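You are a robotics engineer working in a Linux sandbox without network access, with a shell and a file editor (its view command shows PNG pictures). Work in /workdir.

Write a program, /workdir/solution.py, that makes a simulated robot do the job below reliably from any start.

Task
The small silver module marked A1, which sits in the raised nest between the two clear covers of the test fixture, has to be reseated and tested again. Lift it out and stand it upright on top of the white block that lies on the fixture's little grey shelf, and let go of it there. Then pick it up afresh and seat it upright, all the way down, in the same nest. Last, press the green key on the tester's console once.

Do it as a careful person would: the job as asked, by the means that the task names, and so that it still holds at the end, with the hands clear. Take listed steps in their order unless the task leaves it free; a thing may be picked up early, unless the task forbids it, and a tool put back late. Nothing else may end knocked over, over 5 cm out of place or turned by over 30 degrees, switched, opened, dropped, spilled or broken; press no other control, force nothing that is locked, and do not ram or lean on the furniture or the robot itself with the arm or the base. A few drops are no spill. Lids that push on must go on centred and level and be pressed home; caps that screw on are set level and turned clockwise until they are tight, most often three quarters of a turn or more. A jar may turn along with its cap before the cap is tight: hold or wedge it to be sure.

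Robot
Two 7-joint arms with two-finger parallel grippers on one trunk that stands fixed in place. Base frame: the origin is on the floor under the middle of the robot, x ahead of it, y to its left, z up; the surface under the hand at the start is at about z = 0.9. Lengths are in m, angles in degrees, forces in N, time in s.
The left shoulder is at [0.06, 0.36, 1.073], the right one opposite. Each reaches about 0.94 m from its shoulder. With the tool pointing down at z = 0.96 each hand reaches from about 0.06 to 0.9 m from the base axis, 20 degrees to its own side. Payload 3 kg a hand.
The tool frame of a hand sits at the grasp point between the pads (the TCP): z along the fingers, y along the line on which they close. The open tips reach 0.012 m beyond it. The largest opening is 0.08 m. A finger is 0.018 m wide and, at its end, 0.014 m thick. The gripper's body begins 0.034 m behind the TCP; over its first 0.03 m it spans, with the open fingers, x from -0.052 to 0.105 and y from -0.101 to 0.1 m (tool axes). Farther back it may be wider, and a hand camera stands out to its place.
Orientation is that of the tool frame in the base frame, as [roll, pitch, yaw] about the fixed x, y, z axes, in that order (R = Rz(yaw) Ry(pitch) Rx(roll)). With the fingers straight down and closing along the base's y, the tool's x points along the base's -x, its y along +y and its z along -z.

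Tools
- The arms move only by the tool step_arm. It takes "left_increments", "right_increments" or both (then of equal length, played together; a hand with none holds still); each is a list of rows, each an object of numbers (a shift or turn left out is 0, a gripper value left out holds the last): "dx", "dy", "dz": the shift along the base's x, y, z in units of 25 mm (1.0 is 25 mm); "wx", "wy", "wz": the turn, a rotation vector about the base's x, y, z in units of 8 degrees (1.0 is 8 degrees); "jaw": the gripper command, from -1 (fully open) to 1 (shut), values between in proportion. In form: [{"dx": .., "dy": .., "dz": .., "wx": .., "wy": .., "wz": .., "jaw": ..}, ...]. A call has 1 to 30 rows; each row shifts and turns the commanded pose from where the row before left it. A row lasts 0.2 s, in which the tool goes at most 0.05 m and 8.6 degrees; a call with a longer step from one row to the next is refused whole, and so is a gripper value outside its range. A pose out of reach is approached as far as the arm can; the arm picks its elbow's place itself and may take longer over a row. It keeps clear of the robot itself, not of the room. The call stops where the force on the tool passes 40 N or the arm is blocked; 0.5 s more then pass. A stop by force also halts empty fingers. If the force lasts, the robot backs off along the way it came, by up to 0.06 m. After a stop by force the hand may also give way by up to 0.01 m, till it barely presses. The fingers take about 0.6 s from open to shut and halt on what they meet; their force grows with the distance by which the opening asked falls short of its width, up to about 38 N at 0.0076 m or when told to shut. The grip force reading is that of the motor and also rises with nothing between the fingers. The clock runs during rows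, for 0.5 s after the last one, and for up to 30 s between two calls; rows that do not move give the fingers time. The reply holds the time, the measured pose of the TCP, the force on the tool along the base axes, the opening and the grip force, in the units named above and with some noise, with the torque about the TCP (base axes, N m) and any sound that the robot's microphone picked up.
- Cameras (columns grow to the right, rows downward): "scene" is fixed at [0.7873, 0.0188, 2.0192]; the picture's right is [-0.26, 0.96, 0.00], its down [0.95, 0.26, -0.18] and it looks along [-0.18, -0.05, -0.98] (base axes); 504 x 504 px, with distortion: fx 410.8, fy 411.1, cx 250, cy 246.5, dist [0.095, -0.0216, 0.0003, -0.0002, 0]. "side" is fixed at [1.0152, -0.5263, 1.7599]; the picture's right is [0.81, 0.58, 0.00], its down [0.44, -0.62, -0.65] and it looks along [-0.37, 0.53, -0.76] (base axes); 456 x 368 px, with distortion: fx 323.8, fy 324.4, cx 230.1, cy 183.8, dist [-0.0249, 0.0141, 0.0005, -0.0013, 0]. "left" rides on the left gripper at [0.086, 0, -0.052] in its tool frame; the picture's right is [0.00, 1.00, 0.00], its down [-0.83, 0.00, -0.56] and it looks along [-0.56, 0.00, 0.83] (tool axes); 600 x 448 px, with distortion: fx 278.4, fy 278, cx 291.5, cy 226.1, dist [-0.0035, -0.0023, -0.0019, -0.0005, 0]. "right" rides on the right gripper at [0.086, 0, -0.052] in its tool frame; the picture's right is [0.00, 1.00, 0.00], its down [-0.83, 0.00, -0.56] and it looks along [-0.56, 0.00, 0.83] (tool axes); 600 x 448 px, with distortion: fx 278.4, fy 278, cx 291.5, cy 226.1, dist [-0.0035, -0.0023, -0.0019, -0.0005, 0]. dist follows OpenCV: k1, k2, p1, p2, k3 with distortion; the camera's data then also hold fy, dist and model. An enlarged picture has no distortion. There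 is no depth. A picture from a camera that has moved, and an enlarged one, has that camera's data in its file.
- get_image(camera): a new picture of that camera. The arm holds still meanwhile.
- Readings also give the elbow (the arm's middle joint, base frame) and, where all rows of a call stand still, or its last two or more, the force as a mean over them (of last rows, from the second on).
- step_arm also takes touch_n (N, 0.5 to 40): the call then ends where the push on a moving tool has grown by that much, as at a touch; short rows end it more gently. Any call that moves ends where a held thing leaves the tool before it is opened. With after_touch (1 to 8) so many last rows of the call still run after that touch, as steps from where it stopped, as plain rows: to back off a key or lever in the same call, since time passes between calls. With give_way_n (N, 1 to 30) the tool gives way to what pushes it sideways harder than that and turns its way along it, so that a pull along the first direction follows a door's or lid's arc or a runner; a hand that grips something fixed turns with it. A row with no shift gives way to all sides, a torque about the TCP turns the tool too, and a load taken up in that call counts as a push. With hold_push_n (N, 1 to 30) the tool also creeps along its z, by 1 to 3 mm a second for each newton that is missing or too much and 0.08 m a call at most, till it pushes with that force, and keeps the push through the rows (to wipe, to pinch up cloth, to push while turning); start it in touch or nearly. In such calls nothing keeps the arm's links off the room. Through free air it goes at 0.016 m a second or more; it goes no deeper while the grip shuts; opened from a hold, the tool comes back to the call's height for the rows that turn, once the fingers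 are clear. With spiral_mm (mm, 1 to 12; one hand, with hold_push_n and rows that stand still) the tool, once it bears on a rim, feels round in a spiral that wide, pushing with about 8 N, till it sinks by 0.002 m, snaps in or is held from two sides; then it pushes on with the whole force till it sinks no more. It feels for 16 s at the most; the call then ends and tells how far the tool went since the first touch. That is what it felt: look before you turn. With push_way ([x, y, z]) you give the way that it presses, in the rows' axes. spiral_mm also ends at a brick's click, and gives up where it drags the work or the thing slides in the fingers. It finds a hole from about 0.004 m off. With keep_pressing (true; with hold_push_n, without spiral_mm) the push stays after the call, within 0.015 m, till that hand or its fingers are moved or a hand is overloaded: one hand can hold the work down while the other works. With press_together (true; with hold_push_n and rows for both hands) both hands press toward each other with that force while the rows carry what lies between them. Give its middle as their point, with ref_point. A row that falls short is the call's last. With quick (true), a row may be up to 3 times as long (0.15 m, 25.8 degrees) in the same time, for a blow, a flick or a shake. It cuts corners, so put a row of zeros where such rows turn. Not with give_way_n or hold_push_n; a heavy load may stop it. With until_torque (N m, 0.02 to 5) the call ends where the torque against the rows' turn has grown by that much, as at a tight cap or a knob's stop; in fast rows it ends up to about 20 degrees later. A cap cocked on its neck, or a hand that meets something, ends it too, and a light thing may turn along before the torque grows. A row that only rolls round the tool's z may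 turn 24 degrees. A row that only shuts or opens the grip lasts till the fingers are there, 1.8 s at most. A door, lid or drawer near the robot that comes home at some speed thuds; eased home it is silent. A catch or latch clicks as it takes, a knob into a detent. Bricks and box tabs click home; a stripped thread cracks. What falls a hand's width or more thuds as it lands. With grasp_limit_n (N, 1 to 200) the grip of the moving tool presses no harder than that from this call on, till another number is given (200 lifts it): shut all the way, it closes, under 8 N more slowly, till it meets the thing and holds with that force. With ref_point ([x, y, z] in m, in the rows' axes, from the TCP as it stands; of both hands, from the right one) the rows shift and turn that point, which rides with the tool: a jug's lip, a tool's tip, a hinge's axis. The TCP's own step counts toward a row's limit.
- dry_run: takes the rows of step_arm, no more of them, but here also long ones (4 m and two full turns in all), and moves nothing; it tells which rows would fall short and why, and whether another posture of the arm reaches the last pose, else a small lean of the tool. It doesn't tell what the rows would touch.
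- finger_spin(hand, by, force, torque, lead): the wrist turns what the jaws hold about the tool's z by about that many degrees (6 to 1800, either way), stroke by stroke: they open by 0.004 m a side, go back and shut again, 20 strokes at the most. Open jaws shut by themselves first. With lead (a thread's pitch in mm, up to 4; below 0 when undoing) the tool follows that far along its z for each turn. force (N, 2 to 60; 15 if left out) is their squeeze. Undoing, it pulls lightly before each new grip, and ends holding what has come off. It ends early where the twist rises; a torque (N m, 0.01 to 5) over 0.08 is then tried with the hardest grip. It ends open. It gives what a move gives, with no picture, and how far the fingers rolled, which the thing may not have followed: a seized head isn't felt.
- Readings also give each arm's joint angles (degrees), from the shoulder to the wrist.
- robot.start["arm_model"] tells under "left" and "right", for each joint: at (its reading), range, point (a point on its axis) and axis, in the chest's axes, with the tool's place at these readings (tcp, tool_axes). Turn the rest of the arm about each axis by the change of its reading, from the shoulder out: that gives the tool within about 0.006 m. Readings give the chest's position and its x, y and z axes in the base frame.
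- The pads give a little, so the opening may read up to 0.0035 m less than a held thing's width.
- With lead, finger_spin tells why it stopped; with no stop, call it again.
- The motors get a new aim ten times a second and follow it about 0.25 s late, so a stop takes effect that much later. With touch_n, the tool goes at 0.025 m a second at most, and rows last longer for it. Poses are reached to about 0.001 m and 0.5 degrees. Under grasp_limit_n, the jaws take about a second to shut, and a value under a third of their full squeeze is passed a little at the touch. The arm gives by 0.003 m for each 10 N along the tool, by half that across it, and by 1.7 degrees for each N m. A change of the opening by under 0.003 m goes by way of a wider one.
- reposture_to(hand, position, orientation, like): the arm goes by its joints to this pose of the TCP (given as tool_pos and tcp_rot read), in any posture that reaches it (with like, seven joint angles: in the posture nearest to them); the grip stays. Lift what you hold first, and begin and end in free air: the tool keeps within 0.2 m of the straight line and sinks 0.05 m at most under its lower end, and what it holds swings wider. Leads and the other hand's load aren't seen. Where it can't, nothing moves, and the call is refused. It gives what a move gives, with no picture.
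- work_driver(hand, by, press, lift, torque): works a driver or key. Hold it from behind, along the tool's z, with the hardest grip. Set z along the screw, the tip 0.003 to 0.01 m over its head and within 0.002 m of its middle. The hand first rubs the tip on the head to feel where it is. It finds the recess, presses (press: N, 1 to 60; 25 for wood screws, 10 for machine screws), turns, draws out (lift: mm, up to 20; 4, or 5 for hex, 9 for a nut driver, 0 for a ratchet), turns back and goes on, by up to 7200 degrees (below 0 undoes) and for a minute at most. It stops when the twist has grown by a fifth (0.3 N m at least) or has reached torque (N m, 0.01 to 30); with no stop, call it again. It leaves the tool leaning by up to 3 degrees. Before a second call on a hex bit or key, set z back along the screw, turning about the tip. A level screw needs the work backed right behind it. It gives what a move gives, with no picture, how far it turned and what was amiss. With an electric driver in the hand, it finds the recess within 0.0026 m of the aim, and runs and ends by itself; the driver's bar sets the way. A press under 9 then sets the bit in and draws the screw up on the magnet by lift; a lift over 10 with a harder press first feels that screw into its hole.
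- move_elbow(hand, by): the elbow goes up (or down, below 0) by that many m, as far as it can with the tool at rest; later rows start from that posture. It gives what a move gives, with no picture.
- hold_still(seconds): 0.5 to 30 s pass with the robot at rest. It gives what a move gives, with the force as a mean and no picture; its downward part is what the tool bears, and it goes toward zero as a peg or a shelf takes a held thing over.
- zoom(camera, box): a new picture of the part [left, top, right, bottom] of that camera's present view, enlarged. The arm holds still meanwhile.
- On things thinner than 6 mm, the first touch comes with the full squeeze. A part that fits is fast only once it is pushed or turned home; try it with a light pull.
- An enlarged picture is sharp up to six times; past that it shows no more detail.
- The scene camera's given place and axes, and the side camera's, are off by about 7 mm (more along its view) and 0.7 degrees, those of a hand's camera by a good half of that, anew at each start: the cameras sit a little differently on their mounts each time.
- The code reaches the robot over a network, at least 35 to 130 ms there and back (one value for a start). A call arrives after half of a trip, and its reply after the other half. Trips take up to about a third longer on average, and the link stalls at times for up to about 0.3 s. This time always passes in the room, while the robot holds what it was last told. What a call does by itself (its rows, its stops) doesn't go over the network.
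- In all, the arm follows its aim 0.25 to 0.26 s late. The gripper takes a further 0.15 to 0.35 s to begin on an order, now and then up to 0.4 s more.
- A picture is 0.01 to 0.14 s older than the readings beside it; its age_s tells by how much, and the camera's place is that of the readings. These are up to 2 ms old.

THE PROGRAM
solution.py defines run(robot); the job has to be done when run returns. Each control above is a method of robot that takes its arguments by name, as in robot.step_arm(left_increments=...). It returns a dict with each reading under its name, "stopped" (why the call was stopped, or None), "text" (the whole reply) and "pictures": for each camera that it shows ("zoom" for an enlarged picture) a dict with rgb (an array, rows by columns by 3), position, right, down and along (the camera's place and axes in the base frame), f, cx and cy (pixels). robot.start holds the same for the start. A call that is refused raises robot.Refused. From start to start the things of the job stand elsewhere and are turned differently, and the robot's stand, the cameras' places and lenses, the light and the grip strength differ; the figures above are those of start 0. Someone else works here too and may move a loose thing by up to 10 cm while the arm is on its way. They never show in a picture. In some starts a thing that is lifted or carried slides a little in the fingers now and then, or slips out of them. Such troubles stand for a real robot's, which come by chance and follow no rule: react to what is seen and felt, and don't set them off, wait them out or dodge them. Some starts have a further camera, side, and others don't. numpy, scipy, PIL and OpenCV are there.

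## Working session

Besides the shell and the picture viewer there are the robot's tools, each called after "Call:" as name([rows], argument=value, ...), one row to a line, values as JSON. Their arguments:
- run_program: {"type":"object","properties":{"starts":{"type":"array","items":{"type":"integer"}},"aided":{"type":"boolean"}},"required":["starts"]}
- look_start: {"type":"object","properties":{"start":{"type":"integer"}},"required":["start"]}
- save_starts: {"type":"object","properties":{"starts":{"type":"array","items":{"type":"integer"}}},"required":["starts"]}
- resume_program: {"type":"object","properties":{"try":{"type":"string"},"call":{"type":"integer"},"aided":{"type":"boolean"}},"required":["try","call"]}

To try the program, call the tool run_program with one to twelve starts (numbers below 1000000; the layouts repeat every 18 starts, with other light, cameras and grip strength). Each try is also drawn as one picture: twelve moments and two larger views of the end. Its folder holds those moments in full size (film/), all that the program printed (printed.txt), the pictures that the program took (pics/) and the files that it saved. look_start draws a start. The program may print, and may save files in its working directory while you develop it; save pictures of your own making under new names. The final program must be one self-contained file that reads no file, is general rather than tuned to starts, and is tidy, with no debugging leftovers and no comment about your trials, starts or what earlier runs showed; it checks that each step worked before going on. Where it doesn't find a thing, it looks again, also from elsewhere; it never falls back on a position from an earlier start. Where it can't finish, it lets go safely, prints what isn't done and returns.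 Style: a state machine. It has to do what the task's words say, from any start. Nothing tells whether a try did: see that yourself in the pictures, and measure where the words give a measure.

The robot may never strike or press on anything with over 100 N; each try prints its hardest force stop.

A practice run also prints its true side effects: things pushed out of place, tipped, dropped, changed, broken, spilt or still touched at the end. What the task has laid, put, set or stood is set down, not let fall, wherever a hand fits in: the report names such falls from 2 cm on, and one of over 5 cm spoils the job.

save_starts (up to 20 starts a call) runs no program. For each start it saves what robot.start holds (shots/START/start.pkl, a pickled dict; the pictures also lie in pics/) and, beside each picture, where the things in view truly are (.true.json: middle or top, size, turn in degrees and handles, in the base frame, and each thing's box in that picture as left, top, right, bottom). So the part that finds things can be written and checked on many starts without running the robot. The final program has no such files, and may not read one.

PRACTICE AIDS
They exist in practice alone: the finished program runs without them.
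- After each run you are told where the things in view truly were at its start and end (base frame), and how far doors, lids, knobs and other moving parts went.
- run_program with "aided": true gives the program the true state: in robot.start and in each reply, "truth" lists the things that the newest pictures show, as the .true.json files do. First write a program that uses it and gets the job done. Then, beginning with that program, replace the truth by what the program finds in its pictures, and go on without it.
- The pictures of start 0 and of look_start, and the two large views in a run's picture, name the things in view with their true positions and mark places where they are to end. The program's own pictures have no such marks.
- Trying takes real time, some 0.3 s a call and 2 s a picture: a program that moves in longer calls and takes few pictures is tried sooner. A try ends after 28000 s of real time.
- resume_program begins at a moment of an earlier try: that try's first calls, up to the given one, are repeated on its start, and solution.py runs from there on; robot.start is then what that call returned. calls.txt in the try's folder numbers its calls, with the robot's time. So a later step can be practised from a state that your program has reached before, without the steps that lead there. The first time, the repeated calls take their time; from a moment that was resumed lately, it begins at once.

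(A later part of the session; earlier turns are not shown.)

```bash
cd /workdir && ls runs | tail -20 && cat runs/016_start17/log.txt | tail -70 | cut -c1-220
```

```text
014_start0
014_start1
014_start11
014_start17
014_start3
014_start4
014_start5
014_start7
015_start0
015_start1
015_start11
015_start17
015_start5
015_start7
016_start0
016_start1
016_start11
016_start17
016_start5
016_start7
   step right 5  [ 616.6 -279.8  947.5] [  7. -48. 177.] F [-0.6, 0.3, -1.2] op 0.0548  
   step right 3  [ 616.5 -279.9  947.5] [  7. -48. 177.] F [-0.3, -0.7, 0.1] op 0.0548  
   step right 3  [ 615.5 -280.4  947.4] [  7. -48. 176.] F [0.3, 0.2, -0.2] op 0.0548  
   step right 15 {'touch_n': 6} [ 637.2 -278.   928.2] [  7. -48. 176.] F [0.1, 0.3, 0.0] op 0.0548  
   step right 5  [ 637.3 -278.3  927.9] [  7. -47. 176.] F [0.6, 1.4, 0.4] op 0.031  
   step right 5  [ 638.6 -278.1  948.7] [  7. -47. 176.] F [-0.4, 0.5, 0.0] op 0.031  
< pick CARRY 17s 
> carry t 132.2
PRINT forced drop in carry 2 row 3 of 16
   step right 21  [ 649.6 -150.3 1032.2] [  0.  43. 180.] F [0.4, 0.4, -0.4] op 0.0002  
PRINT The module slipped out of the fingers.
> search t 138.1
   step right 5  [ 648.4 -150.7 1059.1] [ -0.  43. 180.] F [-0.5, 1.3, 0.6] op 0.0002  
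PRINT SEARCH was cut short: the arm fell short
   step right 6  [ 645.5 -150.3 1066.1] [  0.  43. 180.] F [-0.2, 0.4, -0.5] op 0.0002  
> search t 140.8
   step right 5  [ 643.4 -150.2 1079.1] [  0.  43. 180.] F [-0.1, 0.2, 0.4] op 0.0002  
PRINT SEARCH was cut short: the arm fell short
   step right 6  [ 641.5 -151.3 1085.2] [  0.  43. 180.] F [0.0, 0.5, 0.7] op 0.0002  
> search t 142.8
   step right 5  [ 639.7 -151.4 1089.9] [  0.  43. 180.] F [-0.4, 0.7, -0.4] op 0.0002  
PRINT SEARCH was cut short: the arm fell short
   step right 6  [ 638.2 -152.2 1096.7] [  0.  43. 180.] F [-0.2, 0.3, 0.3] op 0.0002  
> search t 144.5
   step right 5  [ 635.8 -153.3 1102.9] [  0.  43. 179.] F [0.0, -0.2, -0.3] op 0.0002  
PRINT SEARCH was cut short: the arm fell short
   step right 6  [ 633.7 -153.5 1109.5] [  0.  43. 179.] F [-0.5, -0.4, -0.1] op 0.0002  
> search t 146.6
   step right 5  [ 631.8 -153.5 1114.8] [  0.  43. 179.] F [-0.8, 0.6, -0.7] op 0.0002  
PRINT SEARCH was cut short: the arm fell short
   step right 6  [ 630.9 -154.7 1121.1] [  0.  43. 179.] F [-0.4, -0.3, -0.4] op 0.0002  
> search t 148.3
   step right 5  [ 630.5 -155.  1123.1] [  0.  43. 179.] F [0.4, 0.5, 0.1] op 0.0002  
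PRINT SEARCH was cut short: the arm fell short
   step right 6  [ 627.9 -155.  1129.5] [  1.  42. 179.] F [0.1, -0.3, -1.1] op 0.0002  
> search t 150.0
   step right 5  [ 626.1 -155.5 1135.4] [  0.  42. 179.] F [0.3, -1.0, 0.1] op 0.0002  
PRINT SEARCH was cut short: the arm fell short
   step right 6  [ 624.9 -155.7 1138. ] [  1.  42. 179.] F [-0.5, -0.4, 0.2] op 0.0002  
> search t 151.7
   step right 5  [ 622.9 -156.8 1143.4] [  1.  42. 179.] F [-0.2, 0.6, 0.0] op 0.0002  
PRINT SEARCH was cut short: the arm fell short
   step right 6  [ 622.4 -157.2 1144.4] [  0.  42. 179.] F [0.2, -0.8, 0.0] op 0.0002  
> search t 153.5
   step right 5  [ 620.6 -157.5 1149.8] [  1.  42. 179.] F [1.0, 0.0, 0.5] op 0.0002  
PRINT SEARCH was cut short: the arm fell short
   step right 6  [ 619.3 -157.4 1152.9] [  1.  42. 179.] F [0.2, 0.3, -0.1] op 0.0002  
> search t 155.0
   step right 5  [ 618.4 -158.1 1155.4] [  0.  42. 179.] F [-0.2, 0.5, 0.0] op 0.0002  
PRINT SEARCH was cut short: the arm fell short
   step right 6  [ 617.7 -158.1 1157.3] [  0.  42. 179.] F [0.0, 0.8, -0.3] op 0.0002  
> search t 156.5
   step right 5  [ 616.5 -158.3 1159.1] [  0.  42. 179.] F [0.0, -0.5, 0.0] op 0.0002  
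PRINT SEARCH was cut short: the arm fell short
   step right 6  [ 615.9 -158.6 1161.6] [  0.  42. 179.] F [-0.4, -0.3, -1.1] op 0.0002  
> search t 158.1
   step right 5  [ 615.6 -158.6 1163.5] [  1.  42. 178.] F [0.1, 0.6, -0.2] op 0.0002  
PRINT SEARCH was cut short: the arm fell short
   step right 6  [ 614.4 -159.1 1165.6] [  0.  42. 179.] F [-0.1, 0.5, 0.1] op 0.0002  
> search t 159.8
   step right 5  [ 613.5 -159.5 1166.3] [  0.  42. 179.] F [-0.4, -0.1, 0.8] op 0.0002  
PRINT SEARCH was cut short: the arm fell short
   step right 6  [ 612.2 -159.3 1169.9] [  1.  42. 178.] F [0.6, -0.4, -0.1] op 0.0002  
> give_up t 161.3
< give_up WITHDRAW 0s 
> withdraw t 161.3
   step right 29  [ 529.7 -216.1 1284.7] [0. 0. 0.] F [0.1, -1.0, 0.3] op 0.0002  
   step left 4  [ 550.3  360.7 1250.5] [-0. -0.  0.] F [0.2, 0.3, -0.3] op 0.0798  
< withdraw END 6s 
PRINT Not done: standing the module on the block, seating the module, pressing the green key.
```

```bash
cd /workdir && cat src/p4_motion.py
```

```text
# ---------------------------------------------------------------- moving

DOWN = np.diag([-1.0, 1.0, -1.0])  # the tool's axes with the fingers straight down
OPEN = 0.08


class Halted(Exception):
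    """A move ended short of its goal."""


class Dropped(Exception):
    """The module has left the fingers."""


def tool_axes(lean_x, lean_y, yaw):
    """The fingers turned by `yaw` about the vertical, then leaned about the base's x and y (degrees)."""
    return turn([lean_x, lean_y, 0], 1) @ turn(Z, yaw) @ DOWN


def bearing(pose):
    """The inverse of tool_axes, with the yaw in the range that the wrist can turn through."""
    lean = unit(np.cross(-Z, pose[:3, 2])) * angle(-Z, pose[:3, 2])
    yaw = heading(turn(lean, -1) @ pose[:3, :3] @ DOWN)
    return np.array([lean[0], lean[1], (yaw + 120) % 360 - 120])


def between(start, goal, stride, swing):
    """Poses on the way from start to goal, at most `stride` (m) and `swing` (degrees) apart."""
    a, b = bearing(start), bearing(goal)
    shift = goal[:3, 3] - start[:3, 3]
    count = int(np.ceil(max(np.linalg.norm(shift) / stride, np.linalg.norm(b - a) / swing, 0.5)))
    return [frame(start[:3, 3] + share * shift, tool_axes(*a + share * (b - a)))
            for share in np.arange(1, count + 1) / count]


def backed(pose, distance):
    return pose @ frame(-distance * Z)


def raised(pose, height):
    """The pose at that height, unless it is higher."""
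    return shifted(pose, max(height - pose[2, 3], 0) * Z)


class Arm:
    """One arm with its hand and camera."""

    def __init__(self, robot, side):
        self.robot, self.side, self.reply, self.camera = robot, side, robot.start, Camera()
        self.holding = False
        self.lens = View(robot.start['pictures'][side], self.camera)
        self.eye = np.linalg.inv(self.pose) @ self.lens.given

    def read(self, name):
        return self.reply[f'{self.side}_{name}']

    @property
    def pose(self):
        return frame(self.read('tool_pos'), Rotation.from_euler('xyz', self.read('tcp_rot'), degrees=True).as_matrix())

    def rows(self, path, stride, swing):
        poses = [self.pose]
        for goal in path:
            poses += between(poses[-1], goal, stride, swing)
        steps = [np.concatenate([(b - a)[:3, 3] / 0.025,
                                 Rotation.from_matrix(b[:3, :3] @ a[:3, :3].T).as_rotvec(degrees=True) / 8])
                 for a, b in zip(poses, poses[1:])]
        return [dict(zip(('dx', 'dy', 'dz', 'wx', 'wy', 'wz'), map(float, step))) for step in steps]

    def reaches(self, path):
        try:
            reply = self.robot.dry_run(**{f'{self.side}_increments': self.rows(path, 1.0, 40)})
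        except self.robot.Refused:
            return False
        return 'would fall short' not in reply['text']

    def step(self, rows, **options):
        """Play rows; returns why they were stopped, or None."""
        for first in range(0, len(rows), 30):
            self.reply = self.robot.step_arm(**{f'{self.side}_increments': rows[first:first + 30]}, **options)
            if self.holding and (self.read('opening') < 0.012 or 'left the tool' in str(self.reply['stopped'])):
                self.holding = False
                raise Dropped
            if self.reply['stopped']:
                break
        return self.reply['stopped']

    def move(self, *path, stride=0.04, **options):
        """Go through the poses; with touch_n, returns whether a touch ended the move."""
        rows = self.rows(path, stride, 7) + [{}] * (0 if 'touch_n' in options else 2)
        stopped = self.step(rows, **options)
        if 'touch_n' not in options and (stopped or np.linalg.norm((self.pose - path[-1])[:3, 3]) > 0.008):
            raise Halted(stopped or 'the arm fell short')
        return bool(stopped)

    def settle(self, goal):
        """Go to a pose nearby as exactly as the joints allow."""
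        self.move(goal, stride=0.01)
        for _ in range(3):
            off = (goal - self.pose)[:3, 3]
            if np.abs(off[:2]).max() < 0.4 * MM:
                break
            self.move(shifted(goal, -0.2 * off))

    def feel(self, shift, force):
        """Go by a shift slowly, till the hand meets something."""
        return self.move(shifted(self.pose, shift), stride=0.002, touch_n=force)

    def set_jaws(self, opening):
        self.step([{'jaw': float(1 - 2 * min(opening, OPEN) / OPEN)}] + [{}] * 4)

    def picture(self, middle, width, hiding=()):
        """A view of the part of the camera's picture that is `width` px wide about `middle`."""
        half = self.lens.size / 2 * np.clip(width / self.lens.size[0], 1 / 6, 1)
        middle = np.clip(middle, half, self.lens.size - half)
        reply = self.robot.zoom(camera=self.side, box=[int(round(v)) for v in (*middle - half, *middle + half)])
        fingers = [solid.at(self.pose) for solid in hand_solids(self.read('opening'))[:4]]
        return View(reply['pictures']['zoom'], self.camera, fingers + list(hiding))

    def before_camera(self, spot):
        return place(np.linalg.inv(self.pose @ self.eye @ self.camera.mount), spot)

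    def sees(self, spot):
        return (np.abs(self.lens.pixels(self.before_camera(spot)) / self.lens.size - 0.5) < 0.55).all()

    def look(self, spot, width, hiding=()):
        """A view that is `width` m wide about a spot."""
        local = self.before_camera(spot)
        return self.picture(self.lens.pixels(local), width * self.lens.f / max(local[2], 0.02), hiding)

    def vantage(self, spot, distance, yaw, slant=0, lean=0):
        """The pose from which the camera looks at a spot, `slant` more obliquely than usual and leaning forward."""
        axes = turn(Y, -lean) @ turn(Z, yaw) @ tool_axes(0, -slant, 0)
        return frame(spot - axes @ place(self.eye, distance * Z), axes)


def hand_corners(opening, held=None):
    """The corners of a hand's solids in tool axes, with those of the module if it is held in that pose."""
    return _hand_corners(round(opening, 3)) if held is None else np.concatenate(
        [_hand_corners(round(opening, 3)), [place(held, MODULE_BOX.corners)]])


@functools.lru_cache(None)
def _hand_corners(opening):
    return np.array([solid.corners for solid in hand_solids(opening)])


class Room:
    """What the right hand has to keep clear of."""

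    def __init__(self, fixture, block=None, module=None):
        self.solids = [solid.at(fixture) for solid in OBSTACLES]
        self.ways = [*fixture[:3, :3].T]
        for solid, pose in ((BLOCK_BOX, block), (MODULE_BOX, module)):
            if pose is not None:
                self.solids.append(solid.at(pose))
                self.ways += [*pose[:3, :2].T]
        self.corners = np.array([solid.corners for solid in self.solids])

    def near(self, spot):
        return [solid for solid in self.solids if solid.gap(spot) < 0.06]

    def clearance(self, corners, start, goal):
        """The least gap, or less, that convex bodies keep on a short straight way between two poses."""
        swept = np.concatenate([place(start, corners), place(goal, corners)], 1)
        ways = np.array([*self.ways, *start[:3, :3].T, unit((goal - start)[:3, 3])])
        first, second = np.triu_indices(len(ways), 1)
        axes = np.cross(ways[first], ways[second])
        axes = unit(axes[np.linalg.norm(axes, axis=1) > 0.05]).T
        moving, fixed = swept @ axes, self.corners @ axes
        gaps = np.maximum(moving.min(1)[:, None] - fixed.max(1), fixed.min(1) - moving.max(1)[:, None])
        return gaps.max(2).min()

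    def is_free(self, corners, path, margin):
        poses = path[:1]
        for goal in path[1:]:
            poses += between(poses[-1], goal, 1.0, 15)
        return all(self.clearance(corners, a, b) > margin for a, b in zip(poses, poses[1:]))

    def route(self, corners, start, goal, margin, via=()):
        """A way from start to goal that goes up, across and down, no higher than it must; else None."""
        for height in min(start[2, 3], goal[2, 3]) + np.arange(0, 0.3, 0.005):
            path = [raised(pose, height) for pose in (start, *via, goal)]
            if self.is_free(corners, path, margin):
                return path + [goal]
        return None


# ---------------------------------------------------------------- planning

Grip = collections.namedtuple('Grip', 'cost held width skew')  # held: the module's pose in tool axes
Move = collections.namedtuple('Move', 'cost pick opening escape grip target')
APPROACH = 0.05


def grips():
    """Ways to take the module across each pair of its faces. The first is the one that seats it."""
    found = []
    for closing, across, middle, width in ((Y, X, (-4, 0, 13.5), 25), (X, Y, (0.3, 0, 10), 40), (Z, X, (0, 0, 13.3), 27)):
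        for swing, flip, depth, aside in itertools.product(range(17, 377, 15), (-1, 1), (8, 3, 13), (0, -9, 9)):
            approach = turn(closing, -swing) @ np.cross(closing, across) * (1 if closing is Y else -1)
            axes = np.column_stack([np.cross(flip * closing, approach), flip * closing, approach])
            tool = frame((middle - depth * approach + aside * axes[:, 0]) * MM, axes)
            cost = (0.6 if found else 0) + abs(depth - 8) / 20 + abs(aside) / 15 + (closing is not Y) / 5
            found.append(Grip(cost, np.linalg.inv(tool), width * MM, np.eye(4)))
    skews = [(frame(rotation=turn(Z, twist) @ turn(X, roll)), abs(twist) / 25 + abs(roll) / 12)
             for twist in (0, -20, 20) for roll in (0, -12, 12)]
    return [grip._replace(cost=grip.cost + cost, skew=skew) for skew, cost in skews for grip in found]


GRIPS = grips()


def lean_cost(tool):
    lean = angle(tool[:3, 2], -Z)
    return np.inf if lean > 65 else (lean / 60) ** 2


def can_seat(held):
    """Whether the camera faces the back and the top of a module that is held by its sides."""
    return held[1, 1] < -0.95 and 5 < angle(held[:3, 2], -Z) < 40 and held[2, 0] > 0


def block_targets(fixture, block):
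    """Poses for the module on the block, each with a cost for the moves that are still needed from there."""
    targets = []
    rests = [(np.eye(3), 3, X), (turn(X, 90), 5.2, X), (turn(X, -90), 5.2, X), (turn(Y, -90), 5.6, Y),
             (turn(Y, 90), 6.2, Y), (turn(X, 180), 7.8, X)]
    for (rest, cost, next_closing), yaw in itertools.product(rests, range(-150, 181, 30)):
        axes = turn(Z, heading(fixture) + yaw) @ rest
        corners = MODULE_BOX.corners @ axes.T
        foot = np.array([*corners.mean(0)[:2], corners[:, 2].min()])
        targets.append((cost + angle(axes @ next_closing, fixture[:3, 0]) / 90, frame(block[:3, 3] - foot, axes)))
    return targets


def fits_target(room, held, width, target):
    """Whether the hand can bring the module down to a target, open there and draw back."""
    tool = target @ np.linalg.inv(held)
    return (room.clearance(hand_corners(width), tool, shifted(tool, APPROACH * Z)) > 0.5 * MM
            and room.clearance(hand_corners(width + 0.016), tool, backed(tool, APPROACH)) > 0.5 * MM)


def way_in_and_out(room, module, pick, grip):
    """The opening with which the hand gets to a pick, and the shift that frees the module for lifting; else None."""
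    spares = (0.02, 0.012) if np.allclose(grip.skew, np.eye(4)) else (0.03, 0.022)
    opening = next((grip.width + spare for spare in spares
                    if room.clearance(hand_corners(grip.width + spare), pick, backed(pick, APPROACH)) > 1.5 * MM), None)
    if opening is None or room.clearance(np.hstack([hand_corners(opening), hand_corners(grip.width)]), pick, pick) < MM:
        return None
    core = place(module, 0.75 * MODULE_BOX.corners + 0.25 * MODULE.middle) + 0.01 * Z  # clear of what it rests on
    load = np.concatenate([hand_corners(grip.width), [place(np.linalg.inv(pick), core)]])
    for escape in [np.zeros(3)] + [turn(Z, yaw) @ X * far for far in (0.015, 0.035) for yaw in range(0, 360, 45)]:
        freed = shifted(pick, escape)
        if room.is_free(load, [pick, freed, shifted(freed, 0.1 * Z)], 0.5 * MM):
            return opening, escape
    return None


def moves(room, module, targets, seat=None):
    """The moves that take the module to one of the targets, or to the seat, the best first."""
    options = []
    for grip in GRIPS:
        pick = module @ np.linalg.inv(grip.held) @ grip.skew
        if np.isfinite(lean_cost(pick)):
            options.append((grip, pick))
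    targets = targets + ([] if seat is None else [(0, seat)])
    costs = np.array([cost for cost, _ in targets]) + np.array([[grip.cost + lean_cost(pick)] for grip, pick in options])
    leans = np.degrees(np.arccos(np.clip(-np.array([grip.held[2, :3] for grip, _ in options])
                                         @ np.array([target[2, :3] for _, target in targets]).T, -1, 1)))
    costs += np.where(leans > 65, np.inf, (leans / 60) ** 2)
    if seat is not None:
        costs[[not can_seat(grip.held) for grip, _ in options], -1] = np.inf
    access = functools.lru_cache(None)(lambda i: way_in_and_out(room, module, options[i][1], options[i][0]))
    for i, k in zip(*np.unravel_index(np.argsort(costs, axis=None)[:np.isfinite(costs).sum()], costs.shape)):
        (grip, pick), target = options[i], targets[k][1]
        if access(i) and fits_target(room, grip.held, grip.width, target):
            yield Move(costs[i, k], pick, *access(i), grip, target)
```

```bash
cd /workdir && cat src/p5_job.py
```

```text
# ---------------------------------------------------------------- the job

State = enum.Enum('State', 'FIND_FIXTURE FIND_NEST FIND_BLOCK PLAN PICK CARRY STAND SEAT LET_GO INSPECT SEARCH '
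                           'FIND_KEY PRESS_KEY GIVE_UP WITHDRAW END')
VISITS = 14  # how often one state may be entered before the job is given up
WORK_AREA = np.array([0.8, -0.25, 0.95])  # the middle of what is searched for the fixture
OPEN_PLATE = np.array([-0.17, -0.01, 0])  # loads go round by this spot of the fixture, not over its handles
HOVER = 0.036  # how high over its target the module is checked; the nest's pins end below that
LEFT_LOOKOUTS = [(0.55, 0.36, 1.25), (0.62, 0.25, 1.2), (0.6, 0.52, 1.2), (0.4, 0.36, 1.2)]
SLANTS = [(0, 17), (0, 30), (0, 0), (-15, 30), (-15, 10)]  # (slant, lean) to try for a close look
SURVEY = [(0, 0.19, SLANTS), (90, 0.16, [(20, 17), (15, 30)]), (90, 0.16, [(-25, 17), (-25, 30)]),
          (180, 0.16, [(0, 48), (0, 35)]), (180, 0.145, SLANTS), (135, 0.16, SLANTS), (45, 0.16, SLANTS)]


def middle_of(module):
    return place(module, MODULE.middle)


def differs(a, b, distance, degrees):
    """Whether two poses of the module are farther apart than that."""
    turned = np.degrees(Rotation.from_matrix(a[:3, :3].T @ b[:3, :3]).magnitude())
    return turned > degrees or np.linalg.norm(middle_of(a) - middle_of(b)) > distance


class Job:
    """The state machine: each state is the method of its name, which returns the next state."""

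    def __init__(self, robot):
        self.robot, self.right, self.left = robot, Arm(robot, 'right'), Arm(robot, 'left')
        self.home = self.right.pose
        self.fixture = self.block = self.key = None  # the fixture's pose is also that of the seated module
        self.module, self.trail = None, []           # where the module lies, and where it has been since its last pick
        self.move = self.held = self.target = None   # the move under way
        self.failed_picks = []
        self.searched = self.stood = self.seated = self.pressed = False

    def run(self):
        state, visits = State.FIND_FIXTURE, collections.Counter()
        while state is not State.END:
            visits[state] += 1
            if visits[state] > VISITS:
                state = State.GIVE_UP
            try:
                state = getattr(self, state.name.lower())()
            except Dropped:
                print('The module slipped out of the fingers.')
                self.trail.append(self.right.pose[:3, 3])
                state = State.WITHDRAW if state is State.GIVE_UP else State.SEARCH
            except (Halted, self.robot.Refused) as reason:
                print(f'{state.name} was cut short: {reason}')
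                state = self.after_halt(state)
        steps = {'standing the module on the block': self.stood, 'seating the module': self.seated,
                 'pressing the green key': self.pressed}
        undone = [name for name, done in steps.items() if not done]
        print('Not done: ' + ', '.join(undone) + '.' if undone else 'The module is reseated and the green key pressed.')

    def after_halt(self, state):
        arm = self.left if state in (State.FIND_KEY, State.PRESS_KEY) else self.right
        with contextlib.suppress(Halted, Dropped, self.robot.Refused):
            arm.move(shifted(arm.pose, 0.03 * Z), stride=0.01)
        if state is State.WITHDRAW:
            return State.END
        if state is State.GIVE_UP or self.pressed:
            return State.WITHDRAW
        if self.right.holding:
            return State.FIND_BLOCK
        if state is State.PICK:
            self.failed_picks.append(self.move.pick)
        if state in (State.PICK, State.CARRY, State.STAND, State.SEAT, State.LET_GO):
            return State.SEARCH
        return State.FIND_KEY if state is State.PRESS_KEY else state

    # -- getting about and looking

    def hand(self):
        return hand_corners(self.right.read('opening'), self.held if self.right.holding else None)

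    def way_to(self, goal, margin):
        """A free way for the right hand, or None."""
        room, start = Room(self.fixture, self.block, self.module), self.right.pose
        if room.is_free(self.hand(), [start, goal], margin):
            return [goal]
        return room.route(self.hand(), start, goal, margin) or room.route(self.hand(), start, goal, margin / 5)

    def go_to(self, goal, margin):
        way = self.way_to(goal, margin)
        if way is None:
            raise Halted('there is no free way')
        self.right.move(*way)

    def face(self, spot, distance, yaw, slants=SLANTS, margin=0.02):
        """Bring the right camera to look at a spot from one side; returns whether it could."""
        room = Room(self.fixture, self.block, self.module)
        for slant, lean in slants:
            goal = self.right.vantage(spot, distance, heading(self.fixture) + yaw, slant, lean)
            way = room.clearance(self.hand(), goal, goal) > margin and self.way_to(goal, margin)
            if way and self.right.reaches(way):
                self.right.move(*way)
                return True
        return False

    def look_for_module(self, guess, width=0.08):
        """A close view of where the module should be, and its pose in that view or None."""
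        spot = middle_of(guess)
        view = self.right.look(spot, width, Room(self.fixture, self.block).near(spot))
        return view, find_module(view, spot, guess)

    def look_over_shelf(self):
        module = self.right.pose @ self.held if self.right.holding else self.module
        return self.right.look(place(self.fixture, SHELF_MIDDLE), 0.3, [] if module is None else [MODULE_BOX.at(module)])

    def can_put(self, target):
        """Whether the arm can bring the module to a target with the grip that it has."""
        tool, width = target @ np.linalg.inv(self.held), self.right.read('opening')
        return (fits_target(Room(self.fixture, self.block), self.held, width, target)
                and self.right.reaches([shifted(tool, HOVER * Z), tool]))

    def aim_at_block(self):
        """Choose how to put the module on the block with the grip that the hand has."""
        costs = [(cost + lean_cost(target @ np.linalg.inv(self.held)), target)
                 for cost, target in block_targets(self.fixture, self.block)]
        for cost, target in sorted(costs, key=lambda entry: entry[0]):
            if np.isfinite(cost) and self.can_put(target):
                self.target = target
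                return State.CARRY
        print('The module cannot be put on the block with this grip.')
        return State.GIVE_UP

    def measure_held(self):
        """Measure how the module sits in the fingers; returns whether it could be seen."""
        guess = self.right.pose @ self.held
        view, seen = self.look_for_module(guess, 0.07)
        if seen is None:
            seen, share = search(MODULE, [view], [guess], spread(6, 12, 12), 0.5 * MM)
            if share < 0.65:
                self.right.step([{}])
                return False
        self.held = np.linalg.inv(self.right.pose) @ seen
        return True

    # -- the states

    def find_fixture(self):
        self.left.move(frame(LEFT_LOOKOUTS[0], DOWN))
        guesses = [frame(WORK_AREA, turn(Z, yaw)) for yaw in (0, -20, 20)]
        for shift in ((0, 0, 0), (0.05, -0.1, 0), (0.05, 0.08, 0), (-0.08, 0, 0.05)):
            if any(shift):
                self.right.move(shifted(self.home, shift))
            view = self.right.picture(self.right.lens.centre, np.inf)
            fixture, share = search(FIXTURE, [view], guesses, spread(200, 0.3, 10, 10), 2 * MM, 16000)
            if share > 0.55:
                self.fixture = levelled(fixture)
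                return State.FIND_NEST
        print('The test fixture is not to be seen.')
        return State.GIVE_UP

    def find_nest(self):
        """Measure the seated module from several sides, which also shows how the camera sits on its mount."""
        views, poses = [], []
        for yaw, distance, slants in SURVEY:
            guess = poses[-1] if poses else self.fixture
            if len(poses) < 5 and self.face(middle_of(guess), distance, yaw, slants, 0.012):
                view, seen = self.look_for_module(guess, 0.085 if poses else 0.12)
                if seen is not None and not differs(seen, self.fixture, 0.04, 15):
                    views.append(view)
                    poses.append(seen)
        if len(poses) < 3:
            print('Module A1 is not to be seen in its nest.')
            return State.GIVE_UP
        self.fixture = self.module = levelled(calibrate(MODULE, views, poses))
        return State.FIND_BLOCK

    def find_block(self):
        """Look for the block on the shelf, and else on the plate round it."""
        for (height, reach), yaw in itertools.product(((SHELF_TOP, 55), (PLATE_TOP, 130)), (180, 135, 90, 0)):
            if self.face(place(self.fixture, SHELF_MIDDLE), 0.22, yaw):
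                view, top = self.look_over_shelf(), (*SHELF_MIDDLE[:2], (height + BLOCK_HEIGHT) * MM)
                guesses = [self.fixture @ frame(top, turn(Z, degrees)) for degrees in range(0, 180, 30)]
                block, share = search(BLOCK, [view], guesses, spread(reach, 0.5, 16, 1.5), 0.7 * MM)
                if share > 0.82 and len(BLOCK.visible(block, view)) > 120:
                    self.block = levelled(block)
                    return self.aim_at_block() if self.right.holding else State.PLAN
        print('The white block is not to be seen.')
        return State.GIVE_UP

    def plan(self):
        """Choose the best move that the arm can make from where the module lies."""
        targets = block_targets(self.fixture, self.block)
        if self.stood or angle(self.module[:3, 2], Z) > 20:
            targets = [(cost, target) for cost, target in targets if differs(target, self.module, 0.03, 20)]
        out_of_reach = []
        for move in moves(Room(self.fixture, self.block), self.module, targets, self.fixture if self.stood else None):
            put = move.target @ np.linalg.inv(move.grip.held)
            if (any(not differs(move.pick, pick, 0.004, 8) for pick in self.failed_picks)
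                    or any(not differs(tool, far, 0.025, 8) for tool in (move.pick, put) for far in out_of_reach)):
                continue
            way = self.way_to(backed(move.pick, APPROACH), 0.004)
            there = way and way + [move.pick, shifted(move.pick, 0.06 * Z)]
            if there and self.right.reaches(there + [shifted(put, 0.06 * Z), put]):
                self.move = move
                return State.PICK
            out_of_reach.append(put if there and self.right.reaches(there) else move.pick)
        print('The hand cannot get at the module where it lies.')
        return State.GIVE_UP

    def pick(self):
        move, arm = self.move, self.right
        self.trail = [middle_of(self.module)]
        self.go_to(backed(move.pick, APPROACH), 0.004)
        arm.set_jaws(move.opening)
        _, seen = self.look_for_module(self.module)
        if seen is None and not self.searched:
            return State.SEARCH
        if seen is not None and differs(seen, self.module, 0.004, 8):
            self.module = seen
            return State.PLAN
        pick = move.pick if seen is None else shifted(move.pick, middle_of(seen) - middle_of(self.module))
        arm.settle(backed(pick, APPROACH * 0.6))
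        if not arm.feel((pick - backed(pick, APPROACH * 0.6))[:3, 3], 6):
            arm.set_jaws(0)
            if -0.005 < arm.read('opening') - move.grip.width < 0.009:
                arm.holding, self.module, self.held, self.target = True, None, move.grip.held, move.target
                freed = shifted(arm.pose, move.escape + np.linalg.norm(move.escape) / 10 * Z)
                arm.move(*[freed] * any(move.escape), shifted(freed, 0.02 * Z), stride=0.01)
                return State.CARRY
            arm.set_jaws(move.opening)
        print('The fingers did not get the module.')
        self.failed_picks.append(move.pick)
        arm.move(backed(arm.pose, APPROACH), stride=0.01)
        return State.SEARCH

    def carry(self):
        arm = self.right
        goal = shifted(self.target, HOVER * Z) @ np.linalg.inv(self.held)
        ends = place(np.linalg.inv(self.fixture), [arm.pose[:3, 3], goal[:3, 3]])
        via = []
        if ends[:, 0].max() > -0.1 and ends[:, 0].min() < -0.1 and ends[:, 1].max() > 0.04:
            via = [frame(place(self.fixture, OPEN_PLATE), tool_axes(*(bearing(arm.pose) + bearing(goal)) / 2))]
        way = Room(self.fixture, self.block).route(self.hand(), arm.pose, goal, 0.008, via)
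        if way is None:
            raise Halted('there is no free way')
        self.trail += [pose[:3, 3] for a, b in zip(way, way[1:]) for pose in between(a, b, 0.03, 90)]
        arm.move(*way, stride=0.025)
        return State.SEAT if self.target is self.fixture else State.STAND

    def stand(self):
        """Set the module down on the block, unless the block is seen to have gone from its place."""
        arm = self.right
        self.measure_held()
        view = self.look_over_shelf()
        _, share = fit(BLOCK, [view], self.block, spread(3, 0.5, 3, 1.5), 3 * MM)
        if share < 0.78 and len(BLOCK.visible(self.block, view)) > 120:
            print('The white block has been moved.')
            return State.FIND_BLOCK
        if not self.can_put(self.target):
            return self.aim_at_block()
        tool = self.target @ np.linalg.inv(self.held)
        arm.move(shifted(tool, HOVER * 0.7 * Z), shifted(tool, 0.012 * Z), stride=0.015)
        if arm.feel(-0.02 * Z, 4) and abs(arm.pose[2, 3] - tool[2, 3]) < 0.007:
            return State.LET_GO
        print('The module did not come to rest on the block.')
        arm.move(shifted(tool, HOVER * Z), stride=0.015)
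        return State.FIND_BLOCK

    def seat(self):
        """Lower the module into the nest, first a little clear of its high front wall."""
        arm = self.right
        if not (self.measure_held() and can_seat(self.held) and self.can_put(self.fixture)):
            print('The module has to be gripped anew before it can be seated.')
            return self.aim_at_block()
        tool = self.fixture @ np.linalg.inv(self.held)
        arm.settle(shifted(tool, 0.031 * Z + 0.4 * MM * self.fixture[:3, 0]))
        if not arm.feel(-0.024 * Z, 4):
            arm.settle(shifted(tool, 0.007 * Z))
            arm.feel(-0.012 * Z, 6)
        if arm.pose[2, 3] - tool[2, 3] > 0.002:
            arm.step([{}] * 5, hold_push_n=10, spiral_mm=3, push_way=[0, 0, -1])
        if arm.pose[2, 3] - tool[2, 3] < 0.002:
            return State.LET_GO
        print('The module did not go down into the nest.')
        arm.move(shifted(arm.pose, 0.01 * Z), shifted(tool, HOVER * Z), stride=0.01)
        return State.SEAT

    def let_go(self):
        arm = self.right
        self.module, arm.holding = arm.pose @ self.held, False
        arm.set_jaws(arm.read('opening') + 0.018)
        arm.move(backed(arm.pose, APPROACH + 0.01), stride=0.015)
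        return State.INSPECT

    def inspect(self):
        """See how the module was left."""
        _, seen = self.look_for_module(self.module)
        if seen is None:
            self.trail = [middle_of(self.module)]
            return State.SEARCH
        self.module, self.searched, self.failed_picks = seen, False, []
        upright, on_block = angle(seen[:3, 2], Z) < 5, place(np.linalg.inv(self.block), seen[:3, 3])
        if self.target is self.fixture:
            self.seated = abs((seen - self.fixture)[2, 3]) < 1.5 * MM and not differs(seen, self.fixture, 0.003, 3.5)
        elif upright and (np.abs(on_block) < [0.03, 0.016, 0.005]).all():
            self.stood = True
        if upright:
            self.module = levelled(seen)
        return State.FIND_KEY if self.seated else State.PLAN

    def search(self):
        """Look for the module's letters along its trail and then farther out, from one side after another."""
        arm, self.module = self.right, None
        arm.move(shifted(arm.pose, 0.04 * Z), stride=0.02)
        arm.set_jaws(OPEN)
        grid = place(self.fixture, list(itertools.product(np.arange(-4, 2) * 0.09, np.arange(-3, 4) * 0.09, [-0.015])))
        away = np.linalg.norm((grid[:, None] - self.trail)[..., :2], axis=2).min(1)
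        for (reach, slant), yaw in itertools.product(((0.1, 0), (0.22, 0), (0.15, 25)), (180, 90, 0, -90)):
            spots = grid[np.argsort(away)[:max((away < reach).sum(), 4)]]
            if not self.face(spots.mean(0), 0.28, yaw, [(slant, 17), (slant, 30), (slant - 15, 40)], 0.04):
                continue
            for spot in filter(arm.sees, spots):
                view = arm.look(spot, 0.15)
                for warp in read_letters(view, view.scale(spot))[:1]:
                    middle = view.pose[:3, 3] + view.ray(warp[:, 2]) * view.f / view.scale(spot)
                    if self.confirm(arm.look(middle, 0.11), middle):
                        return State.FIND_BLOCK
        print('The module is not to be found.')
        return State.GIVE_UP

    def confirm(self, view, spot):
        """Measure a module that shows in a view more closely and from other sides; returns whether it is one."""
        view.hiding += Room(self.fixture, self.block).near(spot)
        seen, views, back = find_module(view, spot), [], self.right.pose
        if seen is None:
            return False
        self.module = seen
        for yaw in sorted((180, 90, 0, -90), key=lambda yaw: abs(yaw - bearing(back)[2])):
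            if len(views) < 2 and self.face(middle_of(self.module), 0.17, yaw):
                view, seen = self.look_for_module(self.module, 0.09)
                if seen is not None:
                    views.append(view)
                    self.module, _ = fit(MODULE, views, seen, spread(5, 10, 10), 1.5 * MM)
        if not views:
            self.module = None
            self.go_to(back, 0.02)
        self.searched = bool(views)
        return self.searched

    def find_key(self):
        self.clear_right_hand()
        arm = self.left
        arm.set_jaws(0)
        for lookout in LEFT_LOOKOUTS:
            arm.move(frame(lookout, DOWN))
            key = find_key(arm.picture(arm.lens.centre, np.inf), self.fixture[2, 3] + KEY_HEIGHT)
            eyes, spots = [], []
            for yaw in () if key is None else (-70, 110):  # opposite sides, so that the mount's error cancels
                arm.move(arm.vantage(key, 0.21, yaw, lean=15))
                view = arm.look(key, 0.18)
                eyes.append(view.pose[:3, 3])
                spots.append(find_key(view, key[2]))
            if spots and all(spot is not None for spot in spots):
                self.key = crossing(eyes, spots)
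                if np.linalg.norm(self.key - key) < 0.04:
                    return State.PRESS_KEY
        print('The green key is not to be seen.')
        return State.GIVE_UP

    def press_key(self):
        arm = self.left
        above = frame(self.key + 0.042 * Z, tool_axes(0, -10, 0))
        arm.move(shifted(above, 0.07 * Z), above)
        for _ in range(3):  # one press, held on until the key is down
            arm.step([{}] * 14, hold_push_n=7, push_way=[0, 0, -1])
            self.pressed = self.pressed or 'click' in arm.reply['text']
            if arm.read('force')[2] > 4.5:
                break
        arm.move(shifted(above, 0.07 * Z))
        if not self.pressed:
            print('The green key gave no click.')
        return State.WITHDRAW

    def give_up(self):
        """Set down what is held, and open the hand."""
        arm = self.right
        if arm.holding:
            arm.feel(-0.15 * Z, 4)
            arm.holding = False
            arm.set_jaws(arm.read('opening') + 0.018)
            arm.move(backed(arm.pose, APPROACH), stride=0.015)
        return State.WITHDRAW

    def withdraw(self):
        self.clear_right_hand()
        self.left.move(raised(self.left.pose, 1.15), frame(LEFT_LOOKOUTS[0], DOWN))
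        return State.END

    def clear_right_hand(self):
        if differs(self.right.pose, self.home, 0.01, 5):
            self.right.move(*(self.fixture is not None and self.way_to(self.home, 0.01) or [self.home]))


def run(robot):
    Job(robot).run()
```

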